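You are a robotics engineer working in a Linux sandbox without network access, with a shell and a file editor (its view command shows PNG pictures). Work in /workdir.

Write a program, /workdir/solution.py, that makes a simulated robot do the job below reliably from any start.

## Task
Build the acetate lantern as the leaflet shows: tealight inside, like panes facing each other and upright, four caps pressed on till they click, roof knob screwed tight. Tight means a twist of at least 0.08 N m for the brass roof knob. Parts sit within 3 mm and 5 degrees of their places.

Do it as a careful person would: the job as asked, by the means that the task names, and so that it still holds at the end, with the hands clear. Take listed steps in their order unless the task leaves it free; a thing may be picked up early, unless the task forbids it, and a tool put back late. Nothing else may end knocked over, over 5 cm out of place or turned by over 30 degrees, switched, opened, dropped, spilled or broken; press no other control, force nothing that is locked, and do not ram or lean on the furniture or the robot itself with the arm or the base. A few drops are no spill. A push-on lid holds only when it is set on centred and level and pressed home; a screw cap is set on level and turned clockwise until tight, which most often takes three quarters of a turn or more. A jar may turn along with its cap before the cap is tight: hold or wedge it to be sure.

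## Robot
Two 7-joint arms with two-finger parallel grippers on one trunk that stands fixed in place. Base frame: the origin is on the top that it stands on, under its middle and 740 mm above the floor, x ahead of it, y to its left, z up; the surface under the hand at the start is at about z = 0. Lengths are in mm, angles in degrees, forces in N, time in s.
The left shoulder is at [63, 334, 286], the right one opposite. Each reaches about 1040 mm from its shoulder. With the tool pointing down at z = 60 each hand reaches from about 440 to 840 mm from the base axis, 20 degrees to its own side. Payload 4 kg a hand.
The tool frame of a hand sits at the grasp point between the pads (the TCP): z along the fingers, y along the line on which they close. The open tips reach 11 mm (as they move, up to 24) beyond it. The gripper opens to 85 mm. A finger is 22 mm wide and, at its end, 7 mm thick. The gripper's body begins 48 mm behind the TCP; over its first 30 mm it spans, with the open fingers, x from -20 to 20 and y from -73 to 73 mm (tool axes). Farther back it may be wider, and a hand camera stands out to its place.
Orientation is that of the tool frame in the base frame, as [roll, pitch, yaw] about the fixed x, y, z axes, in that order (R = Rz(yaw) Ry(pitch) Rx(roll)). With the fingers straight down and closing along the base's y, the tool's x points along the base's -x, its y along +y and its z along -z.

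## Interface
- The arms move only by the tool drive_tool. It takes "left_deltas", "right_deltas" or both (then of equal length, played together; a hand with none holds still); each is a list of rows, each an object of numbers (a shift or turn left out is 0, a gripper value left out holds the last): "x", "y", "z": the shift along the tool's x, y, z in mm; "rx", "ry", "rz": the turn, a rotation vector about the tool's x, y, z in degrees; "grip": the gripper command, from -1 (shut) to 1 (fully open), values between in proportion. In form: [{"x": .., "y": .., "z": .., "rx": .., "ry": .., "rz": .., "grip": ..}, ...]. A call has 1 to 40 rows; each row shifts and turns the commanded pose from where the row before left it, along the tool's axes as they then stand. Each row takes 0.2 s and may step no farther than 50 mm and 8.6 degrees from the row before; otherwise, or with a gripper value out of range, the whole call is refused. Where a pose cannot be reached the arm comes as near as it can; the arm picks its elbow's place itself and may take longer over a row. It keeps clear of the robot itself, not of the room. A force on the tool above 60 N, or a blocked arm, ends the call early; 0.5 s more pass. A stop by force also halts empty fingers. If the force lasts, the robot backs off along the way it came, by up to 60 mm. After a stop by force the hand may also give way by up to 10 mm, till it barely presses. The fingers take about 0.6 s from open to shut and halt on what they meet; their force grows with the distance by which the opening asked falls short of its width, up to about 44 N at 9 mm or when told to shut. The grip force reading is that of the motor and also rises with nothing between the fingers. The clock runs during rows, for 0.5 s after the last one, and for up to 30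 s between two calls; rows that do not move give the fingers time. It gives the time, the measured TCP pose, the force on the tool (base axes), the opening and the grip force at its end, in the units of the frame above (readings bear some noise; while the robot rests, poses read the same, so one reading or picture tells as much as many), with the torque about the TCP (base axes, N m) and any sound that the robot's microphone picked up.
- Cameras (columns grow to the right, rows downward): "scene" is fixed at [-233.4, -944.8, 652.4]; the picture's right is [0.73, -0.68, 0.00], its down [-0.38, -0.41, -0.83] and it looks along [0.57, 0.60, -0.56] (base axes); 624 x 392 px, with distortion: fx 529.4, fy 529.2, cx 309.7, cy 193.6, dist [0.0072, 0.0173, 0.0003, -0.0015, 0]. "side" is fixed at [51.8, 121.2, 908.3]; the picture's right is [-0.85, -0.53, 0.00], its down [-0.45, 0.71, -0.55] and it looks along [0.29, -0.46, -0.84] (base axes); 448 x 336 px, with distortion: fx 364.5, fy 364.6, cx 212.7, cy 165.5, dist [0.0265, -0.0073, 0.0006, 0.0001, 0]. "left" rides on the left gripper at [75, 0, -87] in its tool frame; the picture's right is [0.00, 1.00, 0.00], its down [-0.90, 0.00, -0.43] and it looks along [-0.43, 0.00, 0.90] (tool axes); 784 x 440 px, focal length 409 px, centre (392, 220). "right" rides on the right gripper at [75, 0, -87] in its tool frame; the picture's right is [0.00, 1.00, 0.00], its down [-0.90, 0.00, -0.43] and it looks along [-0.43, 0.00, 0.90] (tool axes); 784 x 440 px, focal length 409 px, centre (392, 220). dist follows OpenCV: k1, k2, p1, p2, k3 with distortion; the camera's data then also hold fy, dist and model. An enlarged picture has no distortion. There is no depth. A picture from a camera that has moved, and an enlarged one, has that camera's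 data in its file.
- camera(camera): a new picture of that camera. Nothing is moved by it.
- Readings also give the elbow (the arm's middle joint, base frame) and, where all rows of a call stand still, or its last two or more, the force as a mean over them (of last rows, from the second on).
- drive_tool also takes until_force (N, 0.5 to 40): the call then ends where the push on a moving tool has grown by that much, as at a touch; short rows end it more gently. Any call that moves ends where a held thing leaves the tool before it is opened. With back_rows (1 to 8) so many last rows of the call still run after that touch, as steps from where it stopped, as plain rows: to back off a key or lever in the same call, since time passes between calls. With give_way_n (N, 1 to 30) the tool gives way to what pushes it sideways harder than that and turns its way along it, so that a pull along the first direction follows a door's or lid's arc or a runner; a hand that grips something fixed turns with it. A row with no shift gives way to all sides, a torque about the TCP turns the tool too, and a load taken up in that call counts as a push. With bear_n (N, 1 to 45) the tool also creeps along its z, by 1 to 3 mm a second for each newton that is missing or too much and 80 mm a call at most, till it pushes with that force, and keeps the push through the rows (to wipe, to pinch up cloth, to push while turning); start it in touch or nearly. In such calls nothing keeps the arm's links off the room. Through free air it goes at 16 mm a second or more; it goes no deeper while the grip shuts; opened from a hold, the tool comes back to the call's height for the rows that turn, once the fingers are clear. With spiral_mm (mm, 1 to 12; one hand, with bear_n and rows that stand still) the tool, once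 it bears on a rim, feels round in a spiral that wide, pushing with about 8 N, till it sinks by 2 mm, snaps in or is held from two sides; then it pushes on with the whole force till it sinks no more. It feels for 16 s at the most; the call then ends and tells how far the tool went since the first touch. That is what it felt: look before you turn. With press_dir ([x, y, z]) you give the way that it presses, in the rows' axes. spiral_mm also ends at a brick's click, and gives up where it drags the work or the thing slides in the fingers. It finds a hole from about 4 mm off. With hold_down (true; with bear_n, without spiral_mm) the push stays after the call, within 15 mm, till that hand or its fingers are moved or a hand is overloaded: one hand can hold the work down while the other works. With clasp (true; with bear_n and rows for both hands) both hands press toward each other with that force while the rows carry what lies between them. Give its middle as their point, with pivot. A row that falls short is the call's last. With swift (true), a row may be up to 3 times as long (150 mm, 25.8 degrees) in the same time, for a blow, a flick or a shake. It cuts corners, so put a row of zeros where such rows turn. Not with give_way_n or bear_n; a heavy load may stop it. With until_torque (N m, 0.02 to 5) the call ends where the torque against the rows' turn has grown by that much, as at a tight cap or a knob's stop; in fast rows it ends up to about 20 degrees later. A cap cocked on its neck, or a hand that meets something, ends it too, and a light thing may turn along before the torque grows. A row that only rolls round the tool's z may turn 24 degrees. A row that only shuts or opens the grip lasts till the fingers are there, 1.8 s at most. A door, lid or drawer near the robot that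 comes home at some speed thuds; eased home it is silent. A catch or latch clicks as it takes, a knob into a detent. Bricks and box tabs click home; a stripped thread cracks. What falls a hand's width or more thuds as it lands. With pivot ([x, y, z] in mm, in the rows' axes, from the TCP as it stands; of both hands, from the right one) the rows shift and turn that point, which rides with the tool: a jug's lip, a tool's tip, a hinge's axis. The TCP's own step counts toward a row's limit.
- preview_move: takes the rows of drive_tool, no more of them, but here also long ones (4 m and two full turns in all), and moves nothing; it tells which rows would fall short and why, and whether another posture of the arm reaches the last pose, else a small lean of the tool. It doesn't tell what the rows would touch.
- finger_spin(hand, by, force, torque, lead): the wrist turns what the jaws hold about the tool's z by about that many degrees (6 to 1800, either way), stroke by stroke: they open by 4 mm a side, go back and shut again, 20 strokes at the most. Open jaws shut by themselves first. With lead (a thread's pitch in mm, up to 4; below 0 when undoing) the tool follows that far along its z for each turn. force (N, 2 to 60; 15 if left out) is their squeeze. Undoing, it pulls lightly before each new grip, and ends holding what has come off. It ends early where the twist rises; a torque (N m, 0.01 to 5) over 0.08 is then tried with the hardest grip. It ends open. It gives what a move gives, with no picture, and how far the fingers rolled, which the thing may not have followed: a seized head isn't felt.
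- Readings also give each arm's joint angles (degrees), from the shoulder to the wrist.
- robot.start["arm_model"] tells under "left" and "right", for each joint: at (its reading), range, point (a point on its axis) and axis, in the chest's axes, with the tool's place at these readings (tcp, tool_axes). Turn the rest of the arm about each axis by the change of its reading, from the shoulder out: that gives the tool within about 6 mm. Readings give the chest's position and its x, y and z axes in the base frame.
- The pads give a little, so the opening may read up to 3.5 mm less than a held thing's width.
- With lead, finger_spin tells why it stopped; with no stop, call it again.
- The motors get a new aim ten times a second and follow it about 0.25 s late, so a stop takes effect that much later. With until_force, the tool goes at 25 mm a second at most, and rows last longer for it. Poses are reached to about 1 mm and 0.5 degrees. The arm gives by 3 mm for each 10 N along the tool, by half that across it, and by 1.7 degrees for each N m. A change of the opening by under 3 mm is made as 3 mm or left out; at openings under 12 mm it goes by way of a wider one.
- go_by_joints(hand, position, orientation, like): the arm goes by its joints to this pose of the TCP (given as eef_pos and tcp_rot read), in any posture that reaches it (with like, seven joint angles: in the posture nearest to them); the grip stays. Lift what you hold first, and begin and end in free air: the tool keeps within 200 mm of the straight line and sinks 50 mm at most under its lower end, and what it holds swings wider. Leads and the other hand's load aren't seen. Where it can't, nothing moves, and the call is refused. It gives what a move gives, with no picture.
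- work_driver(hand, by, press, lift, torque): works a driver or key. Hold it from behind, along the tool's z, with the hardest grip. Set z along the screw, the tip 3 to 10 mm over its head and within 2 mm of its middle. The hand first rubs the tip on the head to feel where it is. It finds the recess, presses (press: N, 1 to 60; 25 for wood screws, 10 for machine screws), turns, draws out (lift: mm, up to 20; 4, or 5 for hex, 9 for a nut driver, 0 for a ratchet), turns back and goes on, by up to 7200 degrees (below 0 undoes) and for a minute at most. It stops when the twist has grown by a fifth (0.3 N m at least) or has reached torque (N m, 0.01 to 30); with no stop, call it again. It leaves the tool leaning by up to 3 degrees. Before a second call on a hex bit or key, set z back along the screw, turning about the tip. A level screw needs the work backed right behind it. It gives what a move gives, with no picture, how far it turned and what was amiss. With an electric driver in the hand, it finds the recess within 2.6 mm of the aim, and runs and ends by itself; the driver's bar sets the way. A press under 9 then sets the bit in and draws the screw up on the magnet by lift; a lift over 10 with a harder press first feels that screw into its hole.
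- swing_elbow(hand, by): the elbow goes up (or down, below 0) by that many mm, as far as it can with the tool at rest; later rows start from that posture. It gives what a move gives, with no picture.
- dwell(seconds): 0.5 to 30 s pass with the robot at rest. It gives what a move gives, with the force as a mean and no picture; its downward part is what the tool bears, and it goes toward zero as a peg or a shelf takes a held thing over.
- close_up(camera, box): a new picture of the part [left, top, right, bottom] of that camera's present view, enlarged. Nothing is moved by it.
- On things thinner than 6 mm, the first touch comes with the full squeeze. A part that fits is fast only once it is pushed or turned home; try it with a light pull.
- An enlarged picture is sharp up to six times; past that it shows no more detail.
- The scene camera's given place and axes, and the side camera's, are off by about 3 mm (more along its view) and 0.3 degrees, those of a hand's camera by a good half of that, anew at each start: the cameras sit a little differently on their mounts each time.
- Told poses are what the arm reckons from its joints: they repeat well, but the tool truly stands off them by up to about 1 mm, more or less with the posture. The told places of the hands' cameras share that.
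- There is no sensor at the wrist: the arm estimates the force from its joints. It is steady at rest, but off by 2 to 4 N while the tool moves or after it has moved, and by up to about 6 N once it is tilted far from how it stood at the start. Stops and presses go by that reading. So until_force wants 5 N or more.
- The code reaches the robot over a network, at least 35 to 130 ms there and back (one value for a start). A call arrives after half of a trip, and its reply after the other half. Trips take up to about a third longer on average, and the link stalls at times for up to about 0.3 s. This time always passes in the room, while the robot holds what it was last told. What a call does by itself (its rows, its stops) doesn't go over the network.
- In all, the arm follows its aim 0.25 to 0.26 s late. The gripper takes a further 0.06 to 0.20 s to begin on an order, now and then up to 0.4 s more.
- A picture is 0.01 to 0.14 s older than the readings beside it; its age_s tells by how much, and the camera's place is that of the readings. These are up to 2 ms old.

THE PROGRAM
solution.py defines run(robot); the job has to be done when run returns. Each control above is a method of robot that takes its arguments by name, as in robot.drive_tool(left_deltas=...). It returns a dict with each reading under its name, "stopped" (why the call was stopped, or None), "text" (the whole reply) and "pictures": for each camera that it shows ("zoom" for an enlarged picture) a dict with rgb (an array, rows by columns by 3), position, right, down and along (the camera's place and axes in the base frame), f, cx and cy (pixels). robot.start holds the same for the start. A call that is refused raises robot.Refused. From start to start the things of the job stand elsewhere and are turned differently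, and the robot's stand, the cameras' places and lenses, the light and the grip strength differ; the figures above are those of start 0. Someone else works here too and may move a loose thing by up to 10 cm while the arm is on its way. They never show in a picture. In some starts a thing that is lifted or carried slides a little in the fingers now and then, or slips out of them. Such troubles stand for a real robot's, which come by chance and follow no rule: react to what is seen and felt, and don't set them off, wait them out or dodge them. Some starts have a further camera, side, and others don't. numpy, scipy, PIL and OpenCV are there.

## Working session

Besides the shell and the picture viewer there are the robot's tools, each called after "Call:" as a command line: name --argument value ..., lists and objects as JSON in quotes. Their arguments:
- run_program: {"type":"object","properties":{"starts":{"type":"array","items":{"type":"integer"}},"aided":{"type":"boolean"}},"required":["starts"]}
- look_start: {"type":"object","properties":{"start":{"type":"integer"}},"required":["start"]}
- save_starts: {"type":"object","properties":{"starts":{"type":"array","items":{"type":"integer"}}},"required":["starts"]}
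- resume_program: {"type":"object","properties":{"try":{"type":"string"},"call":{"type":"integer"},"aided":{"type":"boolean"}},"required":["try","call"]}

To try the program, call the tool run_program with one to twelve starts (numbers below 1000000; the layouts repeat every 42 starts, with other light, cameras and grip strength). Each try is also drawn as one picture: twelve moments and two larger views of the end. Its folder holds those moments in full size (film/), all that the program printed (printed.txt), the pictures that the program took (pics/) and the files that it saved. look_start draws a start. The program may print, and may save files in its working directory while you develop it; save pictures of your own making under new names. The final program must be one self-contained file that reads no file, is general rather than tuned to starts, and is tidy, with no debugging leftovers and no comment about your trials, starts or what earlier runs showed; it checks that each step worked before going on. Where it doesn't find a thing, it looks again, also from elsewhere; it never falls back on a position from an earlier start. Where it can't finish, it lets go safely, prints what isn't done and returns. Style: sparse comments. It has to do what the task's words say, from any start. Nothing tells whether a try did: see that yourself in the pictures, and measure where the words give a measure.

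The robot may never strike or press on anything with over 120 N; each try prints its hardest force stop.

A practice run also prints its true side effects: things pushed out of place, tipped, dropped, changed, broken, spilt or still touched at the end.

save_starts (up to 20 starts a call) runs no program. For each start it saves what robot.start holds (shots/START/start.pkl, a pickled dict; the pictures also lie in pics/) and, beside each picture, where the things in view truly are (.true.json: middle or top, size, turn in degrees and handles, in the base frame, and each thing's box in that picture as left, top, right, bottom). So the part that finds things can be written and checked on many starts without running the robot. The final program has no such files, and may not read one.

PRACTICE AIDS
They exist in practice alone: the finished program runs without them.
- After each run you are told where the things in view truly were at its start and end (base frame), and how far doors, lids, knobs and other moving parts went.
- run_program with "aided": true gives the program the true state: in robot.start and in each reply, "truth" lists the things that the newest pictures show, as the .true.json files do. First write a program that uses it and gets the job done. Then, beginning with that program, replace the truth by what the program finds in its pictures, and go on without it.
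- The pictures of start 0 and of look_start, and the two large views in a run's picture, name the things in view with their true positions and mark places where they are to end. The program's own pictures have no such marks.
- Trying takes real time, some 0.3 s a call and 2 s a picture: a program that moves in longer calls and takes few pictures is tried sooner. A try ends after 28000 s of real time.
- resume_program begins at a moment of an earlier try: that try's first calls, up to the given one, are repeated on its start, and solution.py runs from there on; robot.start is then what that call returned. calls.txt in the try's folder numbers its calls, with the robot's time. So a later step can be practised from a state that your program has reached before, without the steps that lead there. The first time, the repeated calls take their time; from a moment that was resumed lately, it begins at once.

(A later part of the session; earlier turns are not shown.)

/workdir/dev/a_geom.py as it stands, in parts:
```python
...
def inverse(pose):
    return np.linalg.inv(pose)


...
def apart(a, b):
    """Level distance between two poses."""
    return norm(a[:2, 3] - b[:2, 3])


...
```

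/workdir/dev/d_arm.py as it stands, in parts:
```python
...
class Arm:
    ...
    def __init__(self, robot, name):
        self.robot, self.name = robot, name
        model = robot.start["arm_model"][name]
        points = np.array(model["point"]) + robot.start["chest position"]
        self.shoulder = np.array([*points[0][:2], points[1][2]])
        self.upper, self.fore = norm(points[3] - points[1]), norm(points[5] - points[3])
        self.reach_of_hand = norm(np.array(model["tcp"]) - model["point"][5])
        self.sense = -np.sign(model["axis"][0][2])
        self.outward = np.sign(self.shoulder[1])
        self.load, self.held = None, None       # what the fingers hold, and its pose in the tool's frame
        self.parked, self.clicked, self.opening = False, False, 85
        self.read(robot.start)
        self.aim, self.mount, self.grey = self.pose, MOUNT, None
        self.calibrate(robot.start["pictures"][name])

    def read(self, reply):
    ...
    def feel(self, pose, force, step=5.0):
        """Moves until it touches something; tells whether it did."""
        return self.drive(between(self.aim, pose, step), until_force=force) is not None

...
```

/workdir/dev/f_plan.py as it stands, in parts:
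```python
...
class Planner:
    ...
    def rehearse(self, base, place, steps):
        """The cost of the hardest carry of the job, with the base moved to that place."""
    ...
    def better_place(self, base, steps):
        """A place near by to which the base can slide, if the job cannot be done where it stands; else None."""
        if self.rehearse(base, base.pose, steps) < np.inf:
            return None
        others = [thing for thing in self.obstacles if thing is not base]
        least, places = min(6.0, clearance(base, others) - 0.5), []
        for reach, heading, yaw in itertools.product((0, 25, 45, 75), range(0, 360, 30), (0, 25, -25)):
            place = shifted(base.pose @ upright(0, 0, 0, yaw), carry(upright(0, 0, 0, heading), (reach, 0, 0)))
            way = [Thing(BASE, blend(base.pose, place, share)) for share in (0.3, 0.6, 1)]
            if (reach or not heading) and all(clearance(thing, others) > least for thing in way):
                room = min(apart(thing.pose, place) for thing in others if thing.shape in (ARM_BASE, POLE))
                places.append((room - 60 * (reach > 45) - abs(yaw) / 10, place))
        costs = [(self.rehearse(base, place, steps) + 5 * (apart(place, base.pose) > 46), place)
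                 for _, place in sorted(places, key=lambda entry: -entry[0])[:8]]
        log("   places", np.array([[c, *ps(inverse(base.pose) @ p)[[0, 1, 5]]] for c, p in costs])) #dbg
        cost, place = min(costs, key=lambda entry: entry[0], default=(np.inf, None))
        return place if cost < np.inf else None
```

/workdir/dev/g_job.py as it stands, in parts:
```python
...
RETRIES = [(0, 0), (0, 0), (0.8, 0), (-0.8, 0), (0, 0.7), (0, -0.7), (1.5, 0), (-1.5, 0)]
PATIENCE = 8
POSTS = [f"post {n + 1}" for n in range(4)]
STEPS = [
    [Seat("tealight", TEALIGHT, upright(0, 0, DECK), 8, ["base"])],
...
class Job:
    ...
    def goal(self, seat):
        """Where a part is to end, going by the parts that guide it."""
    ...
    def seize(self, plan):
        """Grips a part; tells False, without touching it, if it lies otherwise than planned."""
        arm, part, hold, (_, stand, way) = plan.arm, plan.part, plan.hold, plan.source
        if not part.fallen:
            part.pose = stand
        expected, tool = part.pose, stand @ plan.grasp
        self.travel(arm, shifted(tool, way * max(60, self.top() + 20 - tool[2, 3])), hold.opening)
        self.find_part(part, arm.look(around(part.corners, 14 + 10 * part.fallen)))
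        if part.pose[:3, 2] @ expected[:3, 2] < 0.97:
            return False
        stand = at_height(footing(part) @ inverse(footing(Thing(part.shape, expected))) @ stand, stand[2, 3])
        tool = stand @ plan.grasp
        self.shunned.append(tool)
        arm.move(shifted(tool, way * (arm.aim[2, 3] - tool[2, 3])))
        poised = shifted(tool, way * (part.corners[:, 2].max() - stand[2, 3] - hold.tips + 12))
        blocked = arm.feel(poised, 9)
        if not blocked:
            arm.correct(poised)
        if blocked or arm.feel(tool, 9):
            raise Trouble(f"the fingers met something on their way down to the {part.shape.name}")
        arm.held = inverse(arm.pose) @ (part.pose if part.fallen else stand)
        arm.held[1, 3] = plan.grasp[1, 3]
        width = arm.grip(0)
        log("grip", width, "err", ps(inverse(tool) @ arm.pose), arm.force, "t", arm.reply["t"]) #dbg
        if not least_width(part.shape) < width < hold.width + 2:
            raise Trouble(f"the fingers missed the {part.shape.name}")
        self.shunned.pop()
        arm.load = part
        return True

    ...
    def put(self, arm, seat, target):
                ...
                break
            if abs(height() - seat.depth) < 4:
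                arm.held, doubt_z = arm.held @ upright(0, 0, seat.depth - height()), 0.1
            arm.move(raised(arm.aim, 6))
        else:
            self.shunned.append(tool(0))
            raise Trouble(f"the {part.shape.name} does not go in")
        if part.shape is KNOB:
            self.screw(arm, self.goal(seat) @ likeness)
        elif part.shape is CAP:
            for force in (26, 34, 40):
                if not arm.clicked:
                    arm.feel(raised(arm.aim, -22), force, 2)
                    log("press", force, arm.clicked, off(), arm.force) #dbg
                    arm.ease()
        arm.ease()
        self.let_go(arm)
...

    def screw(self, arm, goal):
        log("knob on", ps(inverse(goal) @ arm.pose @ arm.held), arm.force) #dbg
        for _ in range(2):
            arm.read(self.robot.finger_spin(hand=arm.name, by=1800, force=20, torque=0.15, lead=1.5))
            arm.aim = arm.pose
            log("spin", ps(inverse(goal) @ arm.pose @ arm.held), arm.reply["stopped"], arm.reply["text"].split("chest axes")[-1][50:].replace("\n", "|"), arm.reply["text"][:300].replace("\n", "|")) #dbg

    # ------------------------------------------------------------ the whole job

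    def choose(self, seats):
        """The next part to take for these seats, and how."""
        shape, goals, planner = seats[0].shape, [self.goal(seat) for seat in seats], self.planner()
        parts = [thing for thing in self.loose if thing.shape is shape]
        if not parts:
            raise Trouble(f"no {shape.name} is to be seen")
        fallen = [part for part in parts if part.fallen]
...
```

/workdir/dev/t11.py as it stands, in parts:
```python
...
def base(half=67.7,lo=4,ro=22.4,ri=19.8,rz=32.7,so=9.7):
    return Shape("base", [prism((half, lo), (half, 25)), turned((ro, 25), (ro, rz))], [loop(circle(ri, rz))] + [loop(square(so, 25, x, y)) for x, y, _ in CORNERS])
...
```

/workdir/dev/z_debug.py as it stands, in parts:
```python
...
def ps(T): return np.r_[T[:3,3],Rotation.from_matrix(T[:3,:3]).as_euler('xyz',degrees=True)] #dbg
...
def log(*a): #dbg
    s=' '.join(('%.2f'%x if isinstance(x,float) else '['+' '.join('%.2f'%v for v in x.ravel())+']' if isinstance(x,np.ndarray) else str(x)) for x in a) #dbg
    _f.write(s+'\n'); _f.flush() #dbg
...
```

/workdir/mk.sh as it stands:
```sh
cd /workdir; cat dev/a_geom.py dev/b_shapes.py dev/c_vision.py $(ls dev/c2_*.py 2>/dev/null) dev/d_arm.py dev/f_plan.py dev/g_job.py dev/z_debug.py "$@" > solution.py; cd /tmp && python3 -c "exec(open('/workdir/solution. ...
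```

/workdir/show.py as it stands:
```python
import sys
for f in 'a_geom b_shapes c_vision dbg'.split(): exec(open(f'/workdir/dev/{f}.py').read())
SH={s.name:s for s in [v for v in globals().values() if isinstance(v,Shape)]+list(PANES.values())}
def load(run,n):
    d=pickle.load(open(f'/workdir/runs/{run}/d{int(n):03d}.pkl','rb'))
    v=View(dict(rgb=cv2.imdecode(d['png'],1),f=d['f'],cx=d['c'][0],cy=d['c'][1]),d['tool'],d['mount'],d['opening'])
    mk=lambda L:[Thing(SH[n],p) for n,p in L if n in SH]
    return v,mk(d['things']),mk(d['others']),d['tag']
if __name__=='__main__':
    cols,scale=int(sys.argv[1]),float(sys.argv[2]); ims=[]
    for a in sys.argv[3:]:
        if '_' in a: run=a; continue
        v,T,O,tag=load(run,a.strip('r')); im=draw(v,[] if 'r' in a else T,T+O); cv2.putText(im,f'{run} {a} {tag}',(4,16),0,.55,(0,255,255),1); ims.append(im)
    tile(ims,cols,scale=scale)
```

Call:
resume_program --try "024_start3" --call 496 --aided true

```text
start 3: the program ran to its end; ended at 927 s after 17 calls; force stops 0; side effects: none; picture: runs/025_start3/film.png
truly, at the start (base frame, mm): lantern base middle [132.0, 53.0, 17.0], turned 91.0 degrees; lantern post middle [295.0, 147.0, 72.0], turned -95.0 degrees; lantern post middle [341.0, 143.0, 72.0], turned -95.0 degrees; lantern post middle [387.0, 139.0, 72.0], turned -95.0 degrees; lantern post middle [433.0, 135.0, 72.0], turned -95.0 degrees; battery tealight middle [307.0, -34.0, 18.0], turned 76.0 degrees; green lantern pane middle [314.0, -221.0, 55.0], turned -101.0 degrees; green lantern pane middle [220.0, -203.0, 55.0], turned -101.0 degrees; red lantern pane middle [267.0, -212.0, 55.0], turned -101.0 degrees; red lantern pane middle [361.0, -230.0, 55.0], turned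 -101.0 degrees; lantern top frame middle [450.0, 10.0, 5.0], turned -70.0 degrees; copper lantern roof middle [333.0, 244.0, 31.0], turned -55.0 degrees; gold post cap middle [240.0, -324.0, 9.0], turned 175.0 degrees; gold post cap middle [358.0, -99.0, 9.0], turned -18.0 degrees; gold post cap middle [141.0, -116.0, 9.0], turned -11.0 degrees; gold post cap middle [482.0, -208.0, 9.0], turned 120.0 degrees
truly, at the end (base frame, mm): lantern base middle [169.0, 56.0, 17.0], turned 82.0 degrees; lantern post middle [115.0, 15.0, 80.0], turned -8.0 degrees; lantern post middle [210.0, 1.0, 80.0], turned -9.0 degrees; lantern post middle [224.0, 96.0, 80.0], turned -98.0 degrees; lantern post middle [129.0, 111.0, 80.0], turned -8.0 degrees; battery tealight middle [169.0, 57.0, 44.0], turned 87.0 degrees; green lantern pane middle [177.0, 103.0, 76.0], turned 171.0 degrees; green lantern pane middle [163.0, 8.0, 76.0], turned -9.0 degrees; red lantern pane middle [217.0, 48.0, 76.0], turned -99.0 degrees; red lantern pane middle [122.0, 63.0, 76.0], turned -99.0 degrees; lantern top frame middle [170.0, 55.0, 133.0], turned -9.0 degrees; copper lantern roof middle [170.0, 55.0, 162.0], turned -10.0 degrees; gold post cap middle [210.0, 1.0, 147.0], turned 101.0 degrees; gold post cap middle [115.0, 15.0, 147.0], turned 5.0 degrees; gold post cap middle [224.0, 96.0, 147.0], turned 21.0 degrees; gold post cap middle [129.0, 111.0, 147.0], turned 141.0 degrees
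 -0.02, 0.06] None
4 [169.2, 55.7, 213.2] [179.9, 0.2, -78.0] [1.3, 1.3, 5.2] [-0.03, 0.01, -0.11] None
5 [168.5, 55.9, 212.9] [179.6, -0.2, -108.3] [0.1, 0.9, 2.6] [0.15, 0.08, -0.04] None
    {'name': 'lantern base', 'centre': [169.0, 56.0, 17.0], 'yaw': 82.0, 'tilt': 0, 'foot_top_z': [0.0, 33.0]}
    {'name': 'copper lantern roof', 'centre': [168.0, 55.0, 162.0], 'yaw': -9.0, 'tilt': 0, 'foot_top_z': [131.0, 192.0]}
spin t: 870.1 | right_eef_pos: [170.2, 54.7, 213.1] | right_tcp_rot: [-179.6, -0.1, 71.6] | right_ft_force: [1.6, -0.2, -0.4] | right_mean force: [1.41, 0.08, -0.06] | right_ft_torque: [0.13, 0.09, 0.09] | right_width: 37.9 | right_finger_force: 0.0 | fingers rolled: 180.0 | strokes: 3
    {'name': 'lantern base', 'centre': [169.0, 56.0, 17.0], 'yaw': 82.0, 'tilt': 0, 'foot_top_z': [0.0, 33.0]}
    {'name': 'copper lantern roof', 'centre': [169.0, 56.0, 162.0], 'yaw': -10.0, 'tilt': 0, 'foot_top_z': [131.0, 192.0]}
spin t: 889.4 | right_eef_pos: [170.4, 55.6, 213.4] | right_tcp_rot: [-179.6, 0.1, 71.7] | right_ft_force: [0.3, 0.8, -0.3] | right_mean force: [0.16, 0.6, -0.51] | right_ft_torque: [0.03, -0.11, 0.05] | right_width: 37.9 | right_finger_force: 0.0 | fingers rolled: 180.0 | strokes: 3
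    {'name': 'lantern base', 'centre': [169.0, 56.0, 17.0], 'yaw': 82.0, 'tilt': 0, 'foot_top_z': [0.0, 33.0]}
    {'name': 'copper lantern roof', 'centre': [170.0, 56.0, 162.0], 'yaw': -10.0, 'tilt': 0, 'foot_top_z': [131.0, 192.0]}
spin t: 908.3 | right_eef_pos: [170.5, 55.5, 213.3] | right_tcp_rot: [-179.8, 0.1, 71.6] | right_ft_force: [0.3, -0.1, -0.3] | right_mean force: [0.4, -0.11, -0.33] | right_ft_torque: [0.3, 0.1, 0.01] | right_width: 37.9 | right_finger_force: 0.0 | fingers rolled: 180.0 | strokes: 3
    {'name': 'lantern base', 'centre': [169.0, 56.0, 17.0], 'yaw': 82.0, 'tilt': 0, 'foot_top_z': [0.0, 33.0]}
    {'name': 'copper lantern roof', 'centre': [170.0, 56.0, 162.0], 'yaw': -10.0, 'tilt': 0, 'foot_top_z': [131.0, 192.0]}
spin t: 927.0 | right_eef_pos: [170.6, 55.1, 213.4] | right_tcp_rot: [-179.7, 0.4, 71.5] | right_ft_force: [1.0, 0.3, -1.6] | right_mean force: [0.91, 0.37, -1.57] | right_ft_torque: [0.16, 0.04, 0.01] | right_width: 37.9 | right_finger_force: 0.0 | fingers rolled: 180.0 | strokes: 3
    {'name': 'lantern base', 'centre': [169.0, 56.0, 17.0], 'yaw': 82.0, 'tilt': 0, 'foot_top_z': [0.0, 33.0]}
    {'name': 'copper lantern roof', 'centre': [170.0, 55.0, 162.0], 'yaw': -10.0, 'tilt': 0, 'foot_top_z': [131.0, 192.0]}
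```

```bash
cd /workdir && head -12 runs/025_start3/printed.txt | cut -c1-420; ls runs/025_start3 runs/025_start3/pics | head -30; grep -il knob shots/*/pics/*.true.json | wc -l; grep -ih -A3 knob shots/*/pics/*.true.json | head -5 | cut -c1-600
```

```text
start t: 834.0 | right_eef_pos: [169.2, 55.4, 213.8] | right_tcp_rot: [-179.8, 0.2, 72.0] | right_ft_force: [-0.9, 1.2, -0.4] | right_mean force: [-0.84, 1.18, -0.33] | right_ft_torque: [0.01, -0.26, 0.02] | right_width: 25.2 | right_finger_force: 29.7
    {'name': 'lantern base', 'centre': [169.0, 56.0, 17.0], 'yaw': 82.0, 'tilt': 0, 'foot_top_z': [0.0, 33.0]}
    {'name': 'copper lantern roof', 'centre': [169.0, 56.0, 162.0], 'yaw': -8.0, 'tilt': 0, 'foot_top_z': [131.0, 192.0]}
0 [168.8, 55.7, 213.7] [-179.8, 0.2, 41.8] [1.5, 0.7, 2.3] [-0.03, -0.02, 0.12] None
1 [168.9, 55.8, 213.6] [-179.8, 0.1, 12.1] [-1.3, -0.1, 5.4] [0.19, -0.14, 0.05] None
2 [168.6, 56.0, 213.5] [-179.9, 0.1, -18.2] [0.8, 0.5, 2.8] [0.26, -0.06, 0.06] None
3 [168.6, 55.8, 213.4] [180.0, 0.2, -48.2] [1.3, 1.5, 1.5] [0.08, -0.02, 0.06] None
4 [169.2, 55.7, 213.2] [179.9, 0.2, -78.0] [1.3, 1.3, 5.2] [-0.03, 0.01, -0.11] None
5 [168.5, 55.9, 212.9] [179.6, -0.2, -108.3] [0.1, 0.9, 2.6] [0.15, 0.08, -0.04] None
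    {'name': 'lantern base', 'centre': [169.0, 56.0, 17.0], 'yaw': 82.0, 'tilt': 0, 'foot_top_z': [0.0, 33.0]}
    {'name': 'copper lantern roof', 'centre': [168.0, 55.0, 162.0], 'yaw': -9.0, 'tilt': 0, 'foot_top_z': [131.0, 192.0]}
spin t: 870.1 | right_eef_pos: [170.2, 54.7, 213.1] | right_tcp_rot: [-179.6, -0.1, 71.6] | right_ft_force: [1.6, -0.2, -0.4] | right_mean force: [1.41, 0.08, -0.06] | right_ft_torque: [0.13, 0.09, 0.09] | right_width: 37.9 | right_finger_force: 0.0 | fingers rolled: 180.0 | strokes: 3
runs/025_start3:
calls.txt
film
film.png
pics
printed.txt
solution.py

runs/025_start3/pics:
543_zoom.json
543_zoom.png
550_zoom.json
550_zoom.png
553_zoom.json
553_zoom.png
555_zoom.json
555_zoom.png
557_zoom.json
557_zoom.png
560_zoom.json
560_zoom.png
4
{"time_s": 0.0, "things": [{"name": "lantern base", "centre": [239.0, -400.0, 17.0], "size": [136.0, 136.0, 33.0], "yaw": -151.0, "tilt": 0, "foot_top_z": [0.0, 33.0]}, {"name": "lantern post", "centre": [217.0, -254.0, 72.0], "size": [18.0, 18.0, 133.0], "yaw": -77.0, "tilt": 0, "foot_top_z": [6.0, 139.0]}, {"name": "lantern post", "centre": [262.0, -243.0, 72.0], "size": [18.0, 18.0, 133.0], "yaw": -77.0, "tilt": 0, "foot_top_z": [6.0, 139.0]}, {"name": "lantern post", "centre": [306.0, -232.0, 72.0], "size": [18.0, 18.0, 133.0], "yaw": -77.0, "tilt": 0, "foot_top_z": [6.0, 139.0], "box": [0
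--
{"time_s": 0.0, "things": [{"name": "lantern base", "centre": [239.0, -400.0, 17.0], "size": [136.0, 136.0, 33.0], "yaw": -151.0, "tilt": 0, "foot_top_z": [0.0, 33.0], "box": [444, 0, 623, 92]}, {"name": "lantern post", "centre": [217.0, -254.0, 72.0], "size": [18.0, 18.0, 133.0], "yaw": -77.0, "tilt": 0, "foot_top_z": [6.0, 139.0]}, {"name": "lantern post", "centre": [262.0, -243.0, 72.0], "size": [18.0, 18.0, 133.0], "yaw": -77.0, "tilt": 0, "foot_top_z": [6.0, 139.0], "box": [681, 0, 784, 27]}, {"name": "lantern post", "centre": [306.0, -232.0, 72.0], "size": [18.0, 18.0, 133.0], "yaw": -77
--
{"time_s": 0.0, "things": [{"name": "lantern base", "centre": [239.0, -400.0, 17.0], "size": [136.0, 136.0, 33.0], "yaw": -151.0, "tilt": 0, "foot_top_z": [0.0, 33.0], "box": [253, 178, 324, 237]}, {"name": "lantern post", "centre": [217.0, -254.0, 72.0], "size": [18.0, 18.0, 133.0], "yaw": -77.0, "tilt": 0, "foot_top_z": [6.0, 139.0], "box": [239, 142, 254, 180]}, {"name": "lantern post", "centre": [262.0, -243.0, 72.0], "size": [18.0, 18.0, 133.0], "yaw": -77.0, "tilt": 0, "foot_top_z": [6.0, 139.0], "box": [252, 133, 265, 170]}, {"name": "lantern post", "centre": [306.0, -232.0, 72.0], "siz
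```

```bash
cd /workdir && cat > solution.py <<'EOF'
import numpy as np, cv2
def run(robot):
    p=robot.camera(camera='scene')['pictures']['scene']
    d=np.array([169,56,195.])-p['position']; u=p['cx']+p['f']*(d@p['right'])/(d@p['along']); v=p['cy']+p['f']*(d@p['down'])/(d@p['along'])
    ims=[]
    def pic(tag):
        z=robot.close_up(camera='scene',box=[int(u-32),int(v-32),int(u+32),int(v+32)])['pictures']['zoom']['rgb'][:,:,::-1].copy()
        z=cv2.resize(z,None,fx=300/z.shape[0],fy=300/z.shape[0]); cv2.putText(z,tag,(4,16),0,.5,(0,255,255),1); ims.append(z)
    def say(tag,r): print(tag,r['t'],r['right_eef_pos'],r['right_tcp_rot'],r['right_ft_force'],r['right_ft_torque'],r['right_width'],r['stopped'],[l for l in r['text'].split('\n') if 'heard' in l])
    pic('0')
    robot.drive_tool(right_deltas=[{'grip':-0.1}]); robot.drive_tool(right_deltas=[{'rz':-20}]*4)
    for i in range(11):
        robot.drive_tool(right_deltas=[{'grip':-1}])
        r=robot.drive_tool(right_deltas=[{'rz':10}]*18,bear_n=4); say(i,r); say('   ',robot.dwell(seconds=0.5))
        robot.drive_tool(right_deltas=[{'grip':-0.1}]); robot.drive_tool(right_deltas=[{'rz':-20}]*9)
        r=robot.camera(camera='right'); print('     ',[(t['name'][-4:],t['yaw']) for t in r['truth'] if 'base' in t['name'] or 'roof' in t['name']])
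        pic(str(180*(i+1)))
    cv2.imwrite('strip.png',np.vstack([np.hstack(ims[k:k+4]) for k in (0,4,8)]))
EOF
```

```text
(no output)
```

Call:
resume_program --try "024_start3" --call 496 --aided true

```text
start 3: the program ran to its end; ended at 967 s after 81 calls; force stops 0; side effects: none; picture: runs/026_start3/film.png
truly, at the start (base frame, mm): lantern base middle [132.0, 53.0, 17.0], turned 91.0 degrees; lantern post middle [295.0, 147.0, 72.0], turned -95.0 degrees; lantern post middle [341.0, 143.0, 72.0], turned -95.0 degrees; lantern post middle [387.0, 139.0, 72.0], turned -95.0 degrees; lantern post middle [433.0, 135.0, 72.0], turned -95.0 degrees; battery tealight middle [307.0, -34.0, 18.0], turned 76.0 degrees; green lantern pane middle [314.0, -221.0, 55.0], turned -101.0 degrees; green lantern pane middle [220.0, -203.0, 55.0], turned -101.0 degrees; red lantern pane middle [267.0, -212.0, 55.0], turned -101.0 degrees; red lantern pane middle [361.0, -230.0, 55.0], turned -101.0 degrees; lantern top frame middle [450.0, 10.0, 5.0], turned -70.0 degrees; copper lantern roof middle [333.0, 244.0, 31.0], turned -55.0 degrees; gold post cap middle [240.0, -324.0, 9.0], turned 175.0 degrees; gold post cap middle [358.0, -99.0, 9.0], turned -18.0 degrees; gold post cap middle [141.0, -116.0, 9.0], turned -11.0 degrees; gold post cap middle [482.0, -208.0, 9.0], turned 120.0 degrees
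truly, at the end (base frame, mm): lantern base middle [169.0, 56.0, 17.0], turned 82.0 degrees; lantern post middle [115.0, 16.0, 80.0], turned -8.0 degrees; lantern post middle [209.0, 1.0, 80.0], turned -8.0 degrees; lantern post middle [224.0, 96.0, 80.0], turned -98.0 degrees; lantern post middle [129.0, 111.0, 80.0], turned -8.0 degrees; battery tealight middle [169.0, 57.0, 44.0], turned 87.0 degrees; green lantern pane middle [177.0, 103.0, 76.0], turned 170.0 degrees; green lantern pane middle [162.0, 9.0, 76.0], turned -10.0 degrees; red lantern pane middle [217.0, 48.0, 76.0], turned -100.0 degrees; red lantern pane middle [122.0, 64.0, 76.0], turned -100.0 degrees; lantern top frame middle [169.0, 56.0, 133.0], turned -10.0 degrees; copper lantern roof middle [169.0, 56.0, 162.0], turned -11.0 degrees; gold post cap middle [209.0, 1.0, 147.0], turned 101.0 degrees; gold post cap middle [115.0, 16.0, 147.0], turned 6.0 degrees; gold post cap middle [224.0, 96.0, 147.0], turned 21.0 degrees; gold post cap middle [129.0, 111.0, 147.0], turned 141.0 degrees
-28.2] [0.4, -0.6, 3.4] [0.25, 0.06, 0.03] 25.7 None []
      [('base', 82.0), ('roof', -8.0)]
1 854.4 [169.4, 55.3, 211.4] [-179.9, 0.1, -28.1] [-1.1, -0.5, 2.8] [0.33, -0.33, -0.06] 25.7 None []
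    855.4 [169.3, 55.3, 211.4] [-179.9, 0.1, -28.1] [-1.3, 0.4, 2.7] [0.24, -0.32, -0.06] 25.7 None []
      [('base', 82.0), ('roof', -8.0)]
2 866.2 [169.2, 55.6, 209.2] [-180.0, 0.3, -28.1] [-0.1, -0.1, 3.3] [0.14, -0.1, -0.05] 25.7 None []
    867.3 [169.2, 55.6, 209.2] [-180.0, 0.3, -28.1] [-0.1, 0.2, 3.5] [0.08, -0.11, -0.05] 25.7 None []
      [('base', 82.0), ('roof', -9.0)]
3 877.8 [169.0, 55.6, 207.5] [-179.9, 0.2, -28.0] [1.5, -0.3, 3.3] [0.27, 0.03, -0.05] 25.7 None []
    878.9 [169.1, 55.8, 207.5] [-179.9, 0.2, -28.3] [1.3, -0.7, 2.4] [0.27, 0.13, -0.04] 25.7 None []
      [('base', 82.0), ('roof', -9.0)]
4 889.7 [169.3, 56.1, 205.6] [179.9, 0.3, -28.2] [0.2, -0.4, 4.7] [0.01, -0.03, -0.01] 25.7 None []
    890.8 [168.9, 55.8, 205.5] [-179.9, 0.3, -28.5] [0.8, -0.2, 5.2] [0.01, 0.05, -0.04] 25.7 None []
      [('base', 82.0), ('roof', -9.0)]
5 901.8 [169.2, 55.4, 204.5] [-180.0, 0.0, -28.4] [0.2, 1.4, 2.5] [0.03, 0.06, 0.0] 25.7 None []
    902.8 [169.2, 55.9, 204.4] [-180.0, 0.0, -28.3] [0.3, 0.4, 3.3] [0.23, 0.08, 0.0] 25.7 None []
      [('base', 82.0), ('roof', -11.0)]
6 913.3 [169.2, 56.2, 204.7] [-180.0, 0.0, -28.4] [1.1, 1.1, 4.2] [0.17, 0.12, 0.06] 25.7 None []
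    914.3 [169.3, 56.2, 204.7] [-180.0, 0.0, -28.4] [1.3, 0.4, 4.4] [0.22, 0.06, 0.01] 25.7 None []
      [('base', 82.0), ('roof', -11.0)]
7 925.4 [169.2, 55.2, 204.7] [180.0, 0.4, -28.2] [-0.5, 0.5, 0.9] [0.39, -0.21, -0.05] 25.2 None []
    926.4 [169.4, 56.2, 204.6] [180.0, 0.4, -28.2] [-0.2, -0.2, 3.5] [0.35, -0.22, -0.05] 25.2 None []
      [('base', 82.0), ('roof', -11.0)]
8 937.5 [169.6, 55.8, 204.7] [180.0, 0.3, -28.3] [0.9, -0.1, 3.3] [0.26, -0.17, 0.15] 25.2 None []
    938.5 [169.5, 55.8, 204.7] [180.0, 0.3, -28.3] [1.1, -0.3, 3.3] [0.28, -0.13, 0.16] 25.2 None []
      [('base', 82.0), ('roof', -11.0)]
9 949.5 [169.5, 55.6, 204.6] [-179.8, 0.2, -28.2] [1.4, -0.2, 4.2] [0.2, 0.0, 0.08] 25.2 None []
    950.6 [169.5, 55.7, 204.6] [-179.9, 0.2, -28.2] [1.7, -0.1, 4.4] [0.18, 0.01, 0.09] 25.2 None []
      [('base', 82.0), ('roof', -11.0)]
10 961.6 [169.2, 55.7, 204.5] [-179.8, 0.2, -28.3] [-0.1, 2.4, 5.5] [-0.03, 0.07, 0.02] 25.2 None []
    962.7 [169.4, 55.8, 204.5] [-179.8, 0.2, -28.3] [0.4, 1.9, 5.0] [0.07, 0.09, 0.06] 25.2 None []
      [('base', 82.0), ('roof', -11.0)]
```

```bash
cd /workdir && cat runs/026_start3/printed.txt | cut -c1-200
```

```text
0 842.1 [169.3, 55.1, 213.4] [-179.9, 0.2, -28.2] [0.5, -0.6, 3.0] [0.26, 0.07, 0.04] 25.7 None []
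    843.2 [169.3, 55.2, 213.4] [-179.9, 0.2, -28.2] [0.4, -0.6, 3.4] [0.25, 0.06, 0.03] 25.7 None []
      [('base', 82.0), ('roof', -8.0)]
1 854.4 [169.4, 55.3, 211.4] [-179.9, 0.1, -28.1] [-1.1, -0.5, 2.8] [0.33, -0.33, -0.06] 25.7 None []
    855.4 [169.3, 55.3, 211.4] [-179.9, 0.1, -28.1] [-1.3, 0.4, 2.7] [0.24, -0.32, -0.06] 25.7 None []
      [('base', 82.0), ('roof', -8.0)]
2 866.2 [169.2, 55.6, 209.2] [-180.0, 0.3, -28.1] [-0.1, -0.1, 3.3] [0.14, -0.1, -0.05] 25.7 None []
    867.3 [169.2, 55.6, 209.2] [-180.0, 0.3, -28.1] [-0.1, 0.2, 3.5] [0.08, -0.11, -0.05] 25.7 None []
      [('base', 82.0), ('roof', -9.0)]
3 877.8 [169.0, 55.6, 207.5] [-179.9, 0.2, -28.0] [1.5, -0.3, 3.3] [0.27, 0.03, -0.05] 25.7 None []
    878.9 [169.1, 55.8, 207.5] [-179.9, 0.2, -28.3] [1.3, -0.7, 2.4] [0.27, 0.13, -0.04] 25.7 None []
      [('base', 82.0), ('roof', -9.0)]
4 889.7 [169.3, 56.1, 205.6] [179.9, 0.3, -28.2] [0.2, -0.4, 4.7] [0.01, -0.03, -0.01] 25.7 None []
    890.8 [168.9, 55.8, 205.5] [-179.9, 0.3, -28.5] [0.8, -0.2, 5.2] [0.01, 0.05, -0.04] 25.7 None []
      [('base', 82.0), ('roof', -9.0)]
5 901.8 [169.2, 55.4, 204.5] [-180.0, 0.0, -28.4] [0.2, 1.4, 2.5] [0.03, 0.06, 0.0] 25.7 None []
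    902.8 [169.2, 55.9, 204.4] [-180.0, 0.0, -28.3] [0.3, 0.4, 3.3] [0.23, 0.08, 0.0] 25.7 None []
      [('base', 82.0), ('roof', -11.0)]
6 913.3 [169.2, 56.2, 204.7] [-180.0, 0.0, -28.4] [1.1, 1.1, 4.2] [0.17, 0.12, 0.06] 25.7 None []
    914.3 [169.3, 56.2, 204.7] [-180.0, 0.0, -28.4] [1.3, 0.4, 4.4] [0.22, 0.06, 0.01] 25.7 None []
      [('base', 82.0), ('roof', -11.0)]
7 925.4 [169.2, 55.2, 204.7] [180.0, 0.4, -28.2] [-0.5, 0.5, 0.9] [0.39, -0.21, -0.05] 25.2 None []
    926.4 [169.4, 56.2, 204.6] [180.0, 0.4, -28.2] [-0.2, -0.2, 3.5] [0.35, -0.22, -0.05] 25.2 None []
      [('base', 82.0), ('roof', -11.0)]
8 937.5 [169.6, 55.8, 204.7] [180.0, 0.3, -28.3] [0.9, -0.1, 3.3] [0.26, -0.17, 0.15] 25.2 None []
    938.5 [169.5, 55.8, 204.7] [180.0, 0.3, -28.3] [1.1, -0.3, 3.3] [0.28, -0.13, 0.16] 25.2 None []
      [('base', 82.0), ('roof', -11.0)]
9 949.5 [169.5, 55.6, 204.6] [-179.8, 0.2, -28.2] [1.4, -0.2, 4.2] [0.2, 0.0, 0.08] 25.2 None []
    950.6 [169.5, 55.7, 204.6] [-179.9, 0.2, -28.2] [1.7, -0.1, 4.4] [0.18, 0.01, 0.09] 25.2 None []
      [('base', 82.0), ('roof', -11.0)]
10 961.6 [169.2, 55.7, 204.5] [-179.8, 0.2, -28.3] [-0.1, 2.4, 5.5] [-0.03, 0.07, 0.02] 25.2 None []
    962.7 [169.4, 55.8, 204.5] [-179.8, 0.2, -28.3] [0.4, 1.9, 5.0] [0.07, 0.09, 0.06] 25.2 None []
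      [('base', 82.0), ('roof', -11.0)]
```

View /workdir/runs/026_start3/strip.png

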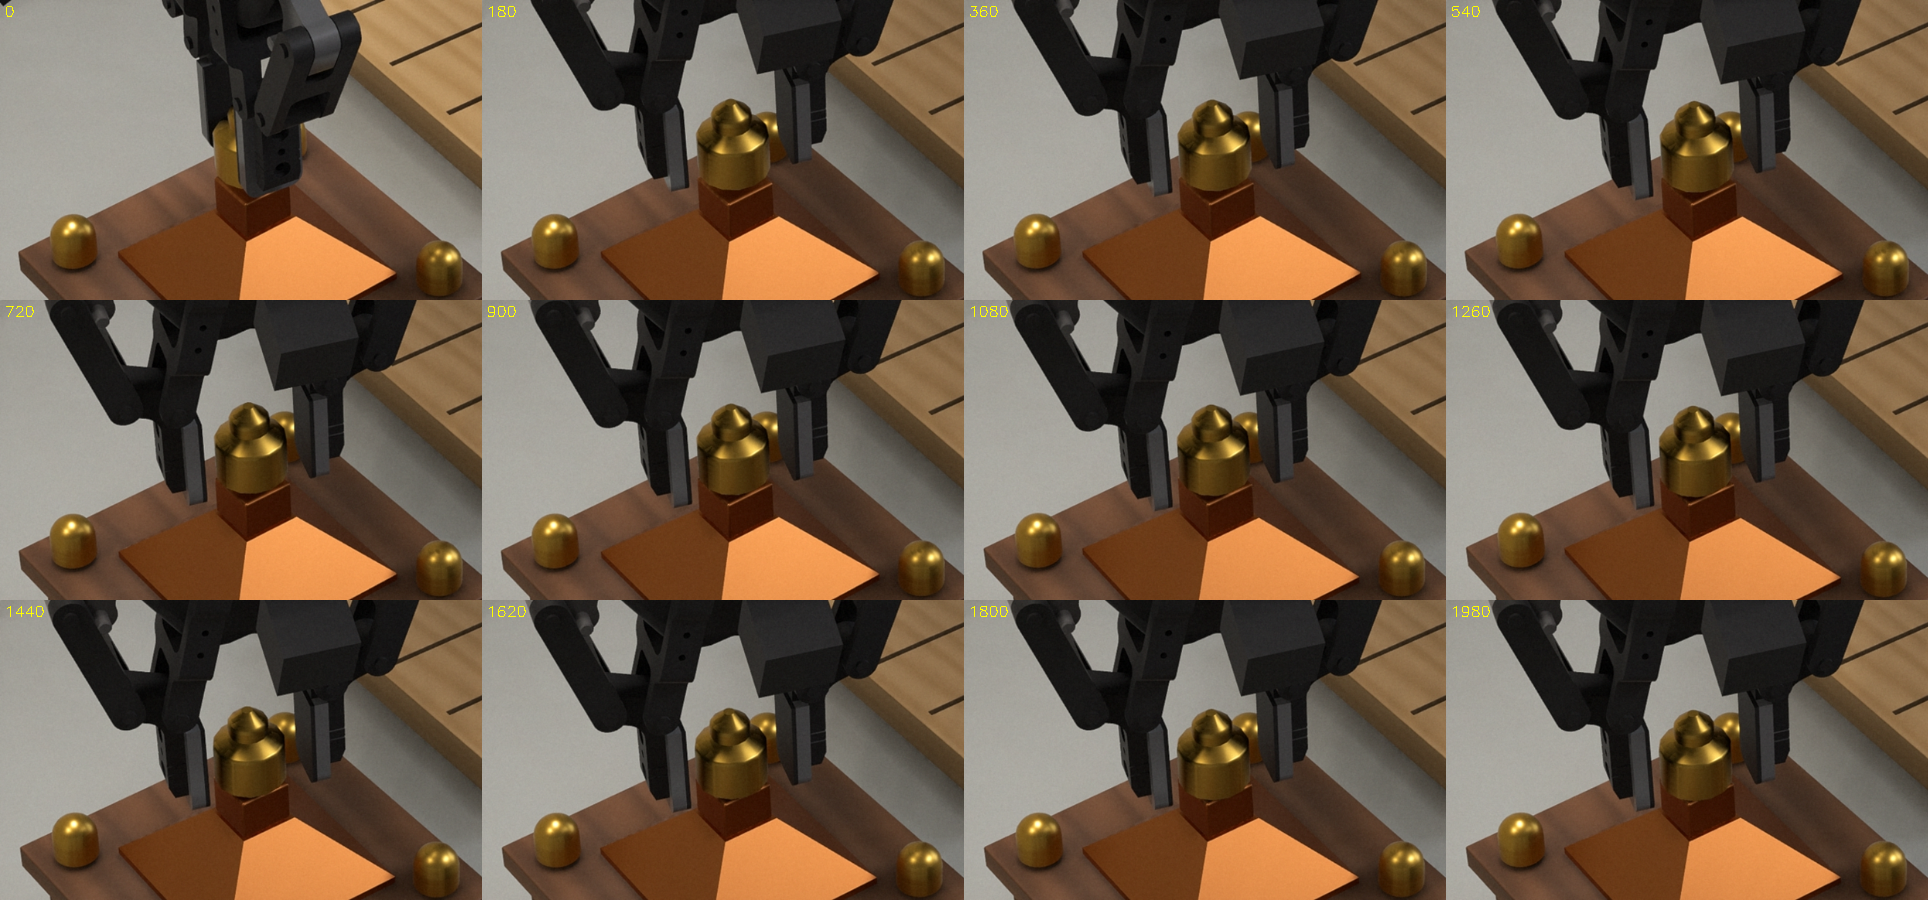

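```bash
cd /workdir && cat > solution.py <<'EOF'
import numpy as np, cv2
def run(robot):
    p=robot.camera(camera='scene')['pictures']['scene']
    d=np.array([169,56,195.])-p['position']; u=p['cx']+p['f']*(d@p['right'])/(d@p['along']); v=p['cy']+p['f']*(d@p['down'])/(d@p['along'])
    ims=[]
    def pic(tag):
        z=robot.close_up(camera='scene',box=[int(u-32),int(v-32),int(u+32),int(v+32)])['pictures']['zoom']['rgb'][:,:,::-1].copy()
        z=cv2.resize(z,None,fx=250/z.shape[0],fy=250/z.shape[0])[:,80:320].copy(); cv2.putText(z,tag,(4,16),0,.5,(0,255,255),1); ims.append(z)
    def show(r,tag):
        t=[l for l in r['text'].split('\n') if not l.startswith(('left_','right_joint','right_elbow','chest','right_mean','right_fin'))]
        print(tag,' | '.join(t), r['stopped'], [k for k in r if not k.startswith(('left','right','chest'))])
    tot=0
    for i in range(6):
        r=robot.finger_spin(hand='right',by=1800,force=20,torque=0.12,lead=1.0); show(r,'spin'); tot+=r['fingers rolled']
        r=robot.camera(camera='right'); print('     ',[(t['name'][-4:],t['yaw']) for t in r['truth'] if 'base' in t['name'] or 'roof' in t['name']])
        pic(str(tot))
    cv2.imwrite('strip.png',np.hstack(ims))
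EOF
```

```text
(no output)
```

Call:
resume_program --try "024_start3" --call 496 --aided true

```text
start 3: the program ran to its end; ended at 1049 s after 19 calls; force stops 0; side effects: none; picture: runs/027_start3/film.png
truly, at the start (base frame, mm): lantern base middle [132.0, 53.0, 17.0], turned 91.0 degrees; lantern post middle [295.0, 147.0, 72.0], turned -95.0 degrees; lantern post middle [341.0, 143.0, 72.0], turned -95.0 degrees; lantern post middle [387.0, 139.0, 72.0], turned -95.0 degrees; lantern post middle [433.0, 135.0, 72.0], turned -95.0 degrees; battery tealight middle [307.0, -34.0, 18.0], turned 76.0 degrees; green lantern pane middle [314.0, -221.0, 55.0], turned -101.0 degrees; green lantern pane middle [220.0, -203.0, 55.0], turned -101.0 degrees; red lantern pane middle [267.0, -212.0, 55.0], turned -101.0 degrees; red lantern pane middle [361.0, -230.0, 55.0], turned -101.0 degrees; lantern top frame middle [450.0, 10.0, 5.0], turned -70.0 degrees; copper lantern roof middle [333.0, 244.0, 31.0], turned -55.0 degrees; gold post cap middle [240.0, -324.0, 9.0], turned 175.0 degrees; gold post cap middle [358.0, -99.0, 9.0], turned -18.0 degrees; gold post cap middle [141.0, -116.0, 9.0], turned -11.0 degrees; gold post cap middle [482.0, -208.0, 9.0], turned 120.0 degrees
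truly, at the end (base frame, mm): lantern base middle [169.0, 56.0, 17.0], turned 82.0 degrees; lantern post middle [115.0, 16.0, 80.0], turned -9.0 degrees; lantern post middle [210.0, 1.0, 80.0], turned -9.0 degrees; lantern post middle [224.0, 96.0, 80.0], turned -99.0 degrees; lantern post middle [129.0, 111.0, 80.0], turned -9.0 degrees; battery tealight middle [169.0, 57.0, 44.0], turned 87.0 degrees; green lantern pane middle [177.0, 103.0, 76.0], turned 171.0 degrees; green lantern pane middle [162.0, 9.0, 76.0], turned -9.0 degrees; red lantern pane middle [217.0, 48.0, 76.0], turned -99.0 degrees; red lantern pane middle [122.0, 64.0, 76.0], turned -99.0 degrees; lantern top frame middle [169.0, 56.0, 133.0], turned -10.0 degrees; copper lantern roof middle [169.0, 56.0, 162.0], turned -10.0 degrees; gold post cap middle [210.0, 1.0, 147.0], turned 101.0 degrees; gold post cap middle [115.0, 16.0, 147.0], turned 5.0 degrees; gold post cap middle [224.0, 96.0, 147.0], turned 21.0 degrees; gold post cap middle [129.0, 111.0, 147.0], turned 140.0 degrees
spin t: 895.4 | right_eef_pos: [169.6, 55.8, 212.3] | right_tcp_rot: [-179.6, 0.0, -88.1] | right_ft_force: [-0.2, -0.2, 0.7] | right_ft_torque: [0.2, -0.06, -0.04] | right_width: 37.9 | fingers rolled: 880.0 | strokes: 6 None ['stopped', 'text', 't', 'fingers rolled', 'strokes', 'truth', 'pictures']
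      [('base', 82.0), ('roof', -10.0)]
spin t: 966.2 | right_eef_pos: [168.7, 55.8, 212.4] | right_tcp_rot: [-179.9, -0.4, -88.6] | right_ft_force: [1.3, 1.5, -0.1] | right_ft_torque: [-0.09, 0.07, -0.07] | right_width: 37.9 | fingers rolled: 900.0 | strokes: 6 None ['stopped', 'text', 't', 'fingers rolled', 'strokes', 'truth', 'pictures']
      [('base', 82.0), ('roof', -11.0)]
spin t: 1014.1 | right_eef_pos: [168.8, 55.5, 212.6] | right_tcp_rot: [179.4, 0.2, 65.2] | right_ft_force: [-1.0, 0.1, 1.3] | right_ft_torque: [0.32, -0.18, 0.03] | right_width: 38.4 | fingers rolled: 373.0 | strokes: 5 | stopped: the twist at the wrist rose to the torque asked for the twist at the wrist rose to the torque asked for ['stopped', 'text', 't', 'fingers rolled', 'strokes', 'truth', 'pictures']
      [('base', 82.0), ('roof', -9.0)]
spin t: 1025.7 | right_eef_pos: [168.8, 55.3, 212.5] | right_tcp_rot: [179.6, 0.2, 54.7] | right_ft_force: [-1.3, 1.1, 0.6] | right_ft_torque: [0.05, -0.21, -0.01] | right_width: 38.9 | fingers rolled: 2.0 | strokes: 2 | stopped: the twist at the wrist rose to the torque asked for the twist at the wrist rose to the torque asked for ['stopped', 'text', 't', 'fingers rolled', 'strokes', 'truth', 'pictures']
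      [('base', 82.0), ('roof', -10.0)]
spin t: 1037.5 | right_eef_pos: [168.4, 55.0, 212.6] | right_tcp_rot: [179.7, 0.3, 46.4] | right_ft_force: [-0.4, 0.3, 0.8] | right_ft_torque: [0.13, -0.15, -0.17] | right_width: 38.9 | fingers rolled: 2.0 | strokes: 2 | stopped: the twist at the wrist rose to the torque asked for the twist at the wrist rose to the torque asked for ['stopped', 'text', 't', 'fingers rolled', 'strokes', 'truth', 'pictures']
      [('base', 82.0), ('roof', -9.0)]
spin t: 1049.3 | right_eef_pos: [168.2, 55.0, 212.4] | right_tcp_rot: [179.7, 0.3, 36.4] | right_ft_force: [-0.9, 0.6, 0.8] | right_ft_torque: [0.12, -0.21, -0.08] | right_width: 38.9 | fingers rolled: 2.0 | strokes: 2 | stopped: the twist at the wrist rose to the torque asked for the twist at the wrist rose to the torque asked for ['stopped', 'text', 't', 'fingers rolled', 'strokes', 'truth', 'pictures']
      [('base', 82.0), ('roof', -10.0)]
```

```bash
cd /workdir && cat runs/027_start3/printed.txt | cut -c1-520
```

```text
spin t: 895.4 | right_eef_pos: [169.6, 55.8, 212.3] | right_tcp_rot: [-179.6, 0.0, -88.1] | right_ft_force: [-0.2, -0.2, 0.7] | right_ft_torque: [0.2, -0.06, -0.04] | right_width: 37.9 | fingers rolled: 880.0 | strokes: 6 None ['stopped', 'text', 't', 'fingers rolled', 'strokes', 'truth', 'pictures']
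      [('base', 82.0), ('roof', -10.0)]
spin t: 966.2 | right_eef_pos: [168.7, 55.8, 212.4] | right_tcp_rot: [-179.9, -0.4, -88.6] | right_ft_force: [1.3, 1.5, -0.1] | right_ft_torque: [-0.09, 0.07, -0.07] | right_width: 37.9 | fingers rolled: 900.0 | strokes: 6 None ['stopped', 'text', 't', 'fingers rolled', 'strokes', 'truth', 'pictures']
      [('base', 82.0), ('roof', -11.0)]
spin t: 1014.1 | right_eef_pos: [168.8, 55.5, 212.6] | right_tcp_rot: [179.4, 0.2, 65.2] | right_ft_force: [-1.0, 0.1, 1.3] | right_ft_torque: [0.32, -0.18, 0.03] | right_width: 38.4 | fingers rolled: 373.0 | strokes: 5 | stopped: the twist at the wrist rose to the torque asked for the twist at the wrist rose to the torque asked for ['stopped', 'text', 't', 'fingers rolled', 'strokes', 'truth', 'pictures']
      [('base', 82.0), ('roof', -9.0)]
spin t: 1025.7 | right_eef_pos: [168.8, 55.3, 212.5] | right_tcp_rot: [179.6, 0.2, 54.7] | right_ft_force: [-1.3, 1.1, 0.6] | right_ft_torque: [0.05, -0.21, -0.01] | right_width: 38.9 | fingers rolled: 2.0 | strokes: 2 | stopped: the twist at the wrist rose to the torque asked for the twist at the wrist rose to the torque asked for ['stopped', 'text', 't', 'fingers rolled', 'strokes', 'truth', 'pictures']
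      [('base', 82.0), ('roof', -10.0)]
spin t: 1037.5 | right_eef_pos: [168.4, 55.0, 212.6] | right_tcp_rot: [179.7, 0.3, 46.4] | right_ft_force: [-0.4, 0.3, 0.8] | right_ft_torque: [0.13, -0.15, -0.17] | right_width: 38.9 | fingers rolled: 2.0 | strokes: 2 | stopped: the twist at the wrist rose to the torque asked for the twist at the wrist rose to the torque asked for ['stopped', 'text', 't', 'fingers rolled', 'strokes', 'truth', 'pictures']
      [('base', 82.0), ('roof', -9.0)]
spin t: 1049.3 | right_eef_pos: [168.2, 55.0, 212.4] | right_tcp_rot: [179.7, 0.3, 36.4] | right_ft_force: [-0.9, 0.6, 0.8] | right_ft_torque: [0.12, -0.21, -0.08] | right_width: 38.9 | fingers rolled: 2.0 | strokes: 2 | stopped: the twist at the wrist rose to the torque asked for the twist at the wrist rose to the torque asked for ['stopped', 'text', 't', 'fingers rolled', 'strokes', 'truth', 'pictures']
      [('base', 82.0), ('roof', -10.0)]
```

View /workdir/runs/027_start3/strip.png

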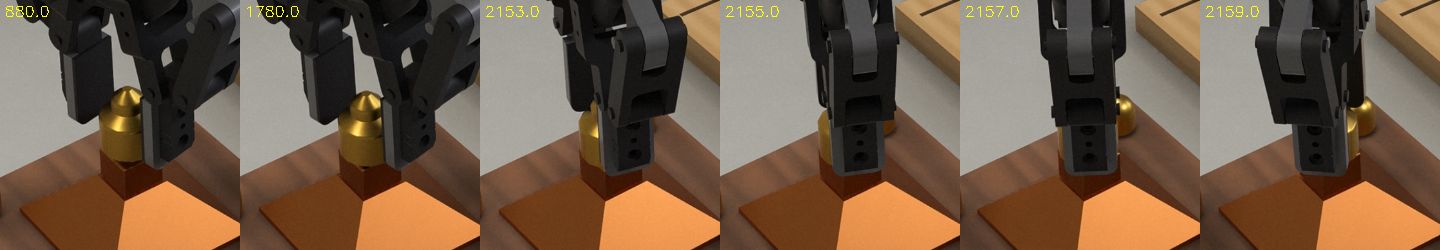

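```bash
cd /workdir && python3 - <<'EOF'
p='/workdir/dev/g_job.py'; s=open(p).read()
a=s.index("    def screw(self"); b=s.index("    # ------------------------------------------------------------ the whole job")
s=s[:a]+'''    def screw(self, arm):
        """Turns the knob until the twist rises, and once more to see that it turns no farther."""
        for _ in range(7):
            reply = arm.read(self.robot.finger_spin(hand=arm.name, by=1800, force=20, torque=KNOB_TORQUE, lead=KNOB_PITCH))
            arm.aim = arm.pose
            log("spin", ps(arm.pose), reply["stopped"], reply["fingers rolled"], reply["strokes"], "t", reply["t"]) #dbg
            if "rose to the torque" in (reply["stopped"] or "") and reply["fingers rolled"] < 30:
                return True
        return False

'''+s[b:]
s=s.replace("self.screw(arm, self.goal(seat) @ likeness)","self.screw(arm)")
s=s.replace("PATIENCE = 8\n","PATIENCE = 8\nKNOB_TORQUE, KNOB_PITCH = 0.12, 1.0\n")
s=s.replace('''        if blocked or arm.feel(tool, 9):
''','''        if blocked or arm.feel(tool, 9):
            log("blocked", blocked, ps(inverse(tool) @ arm.pose), arm.force, arm.reply["stopped"]) #dbg
''')
open(p,'w').write(s)
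p='/workdir/dev/f_plan.py'; s=open(p).read()
s=s.replace("places.append((room - 60 * (reach > 45) - abs(yaw) / 10, place))","places.append((room - 60 * (reach > 45) - abs(yaw) / 10, 5 * (reach > 45) + abs(yaw) / 15, place))")
s=s.replace("""        costs = [(self.rehearse(base, place, steps) + 5 * (apart(place, base.pose) > 46), place)
                 for _, place in""","""        costs = [(self.rehearse(base, place, steps) + effort, place)
                 for _, effort, place in""")
open(p,'w').write(s)
EOF
sh mk.sh; python3 show.py 2 0.8 024_start3 1 2 72 78
```

```text
(no output)
```

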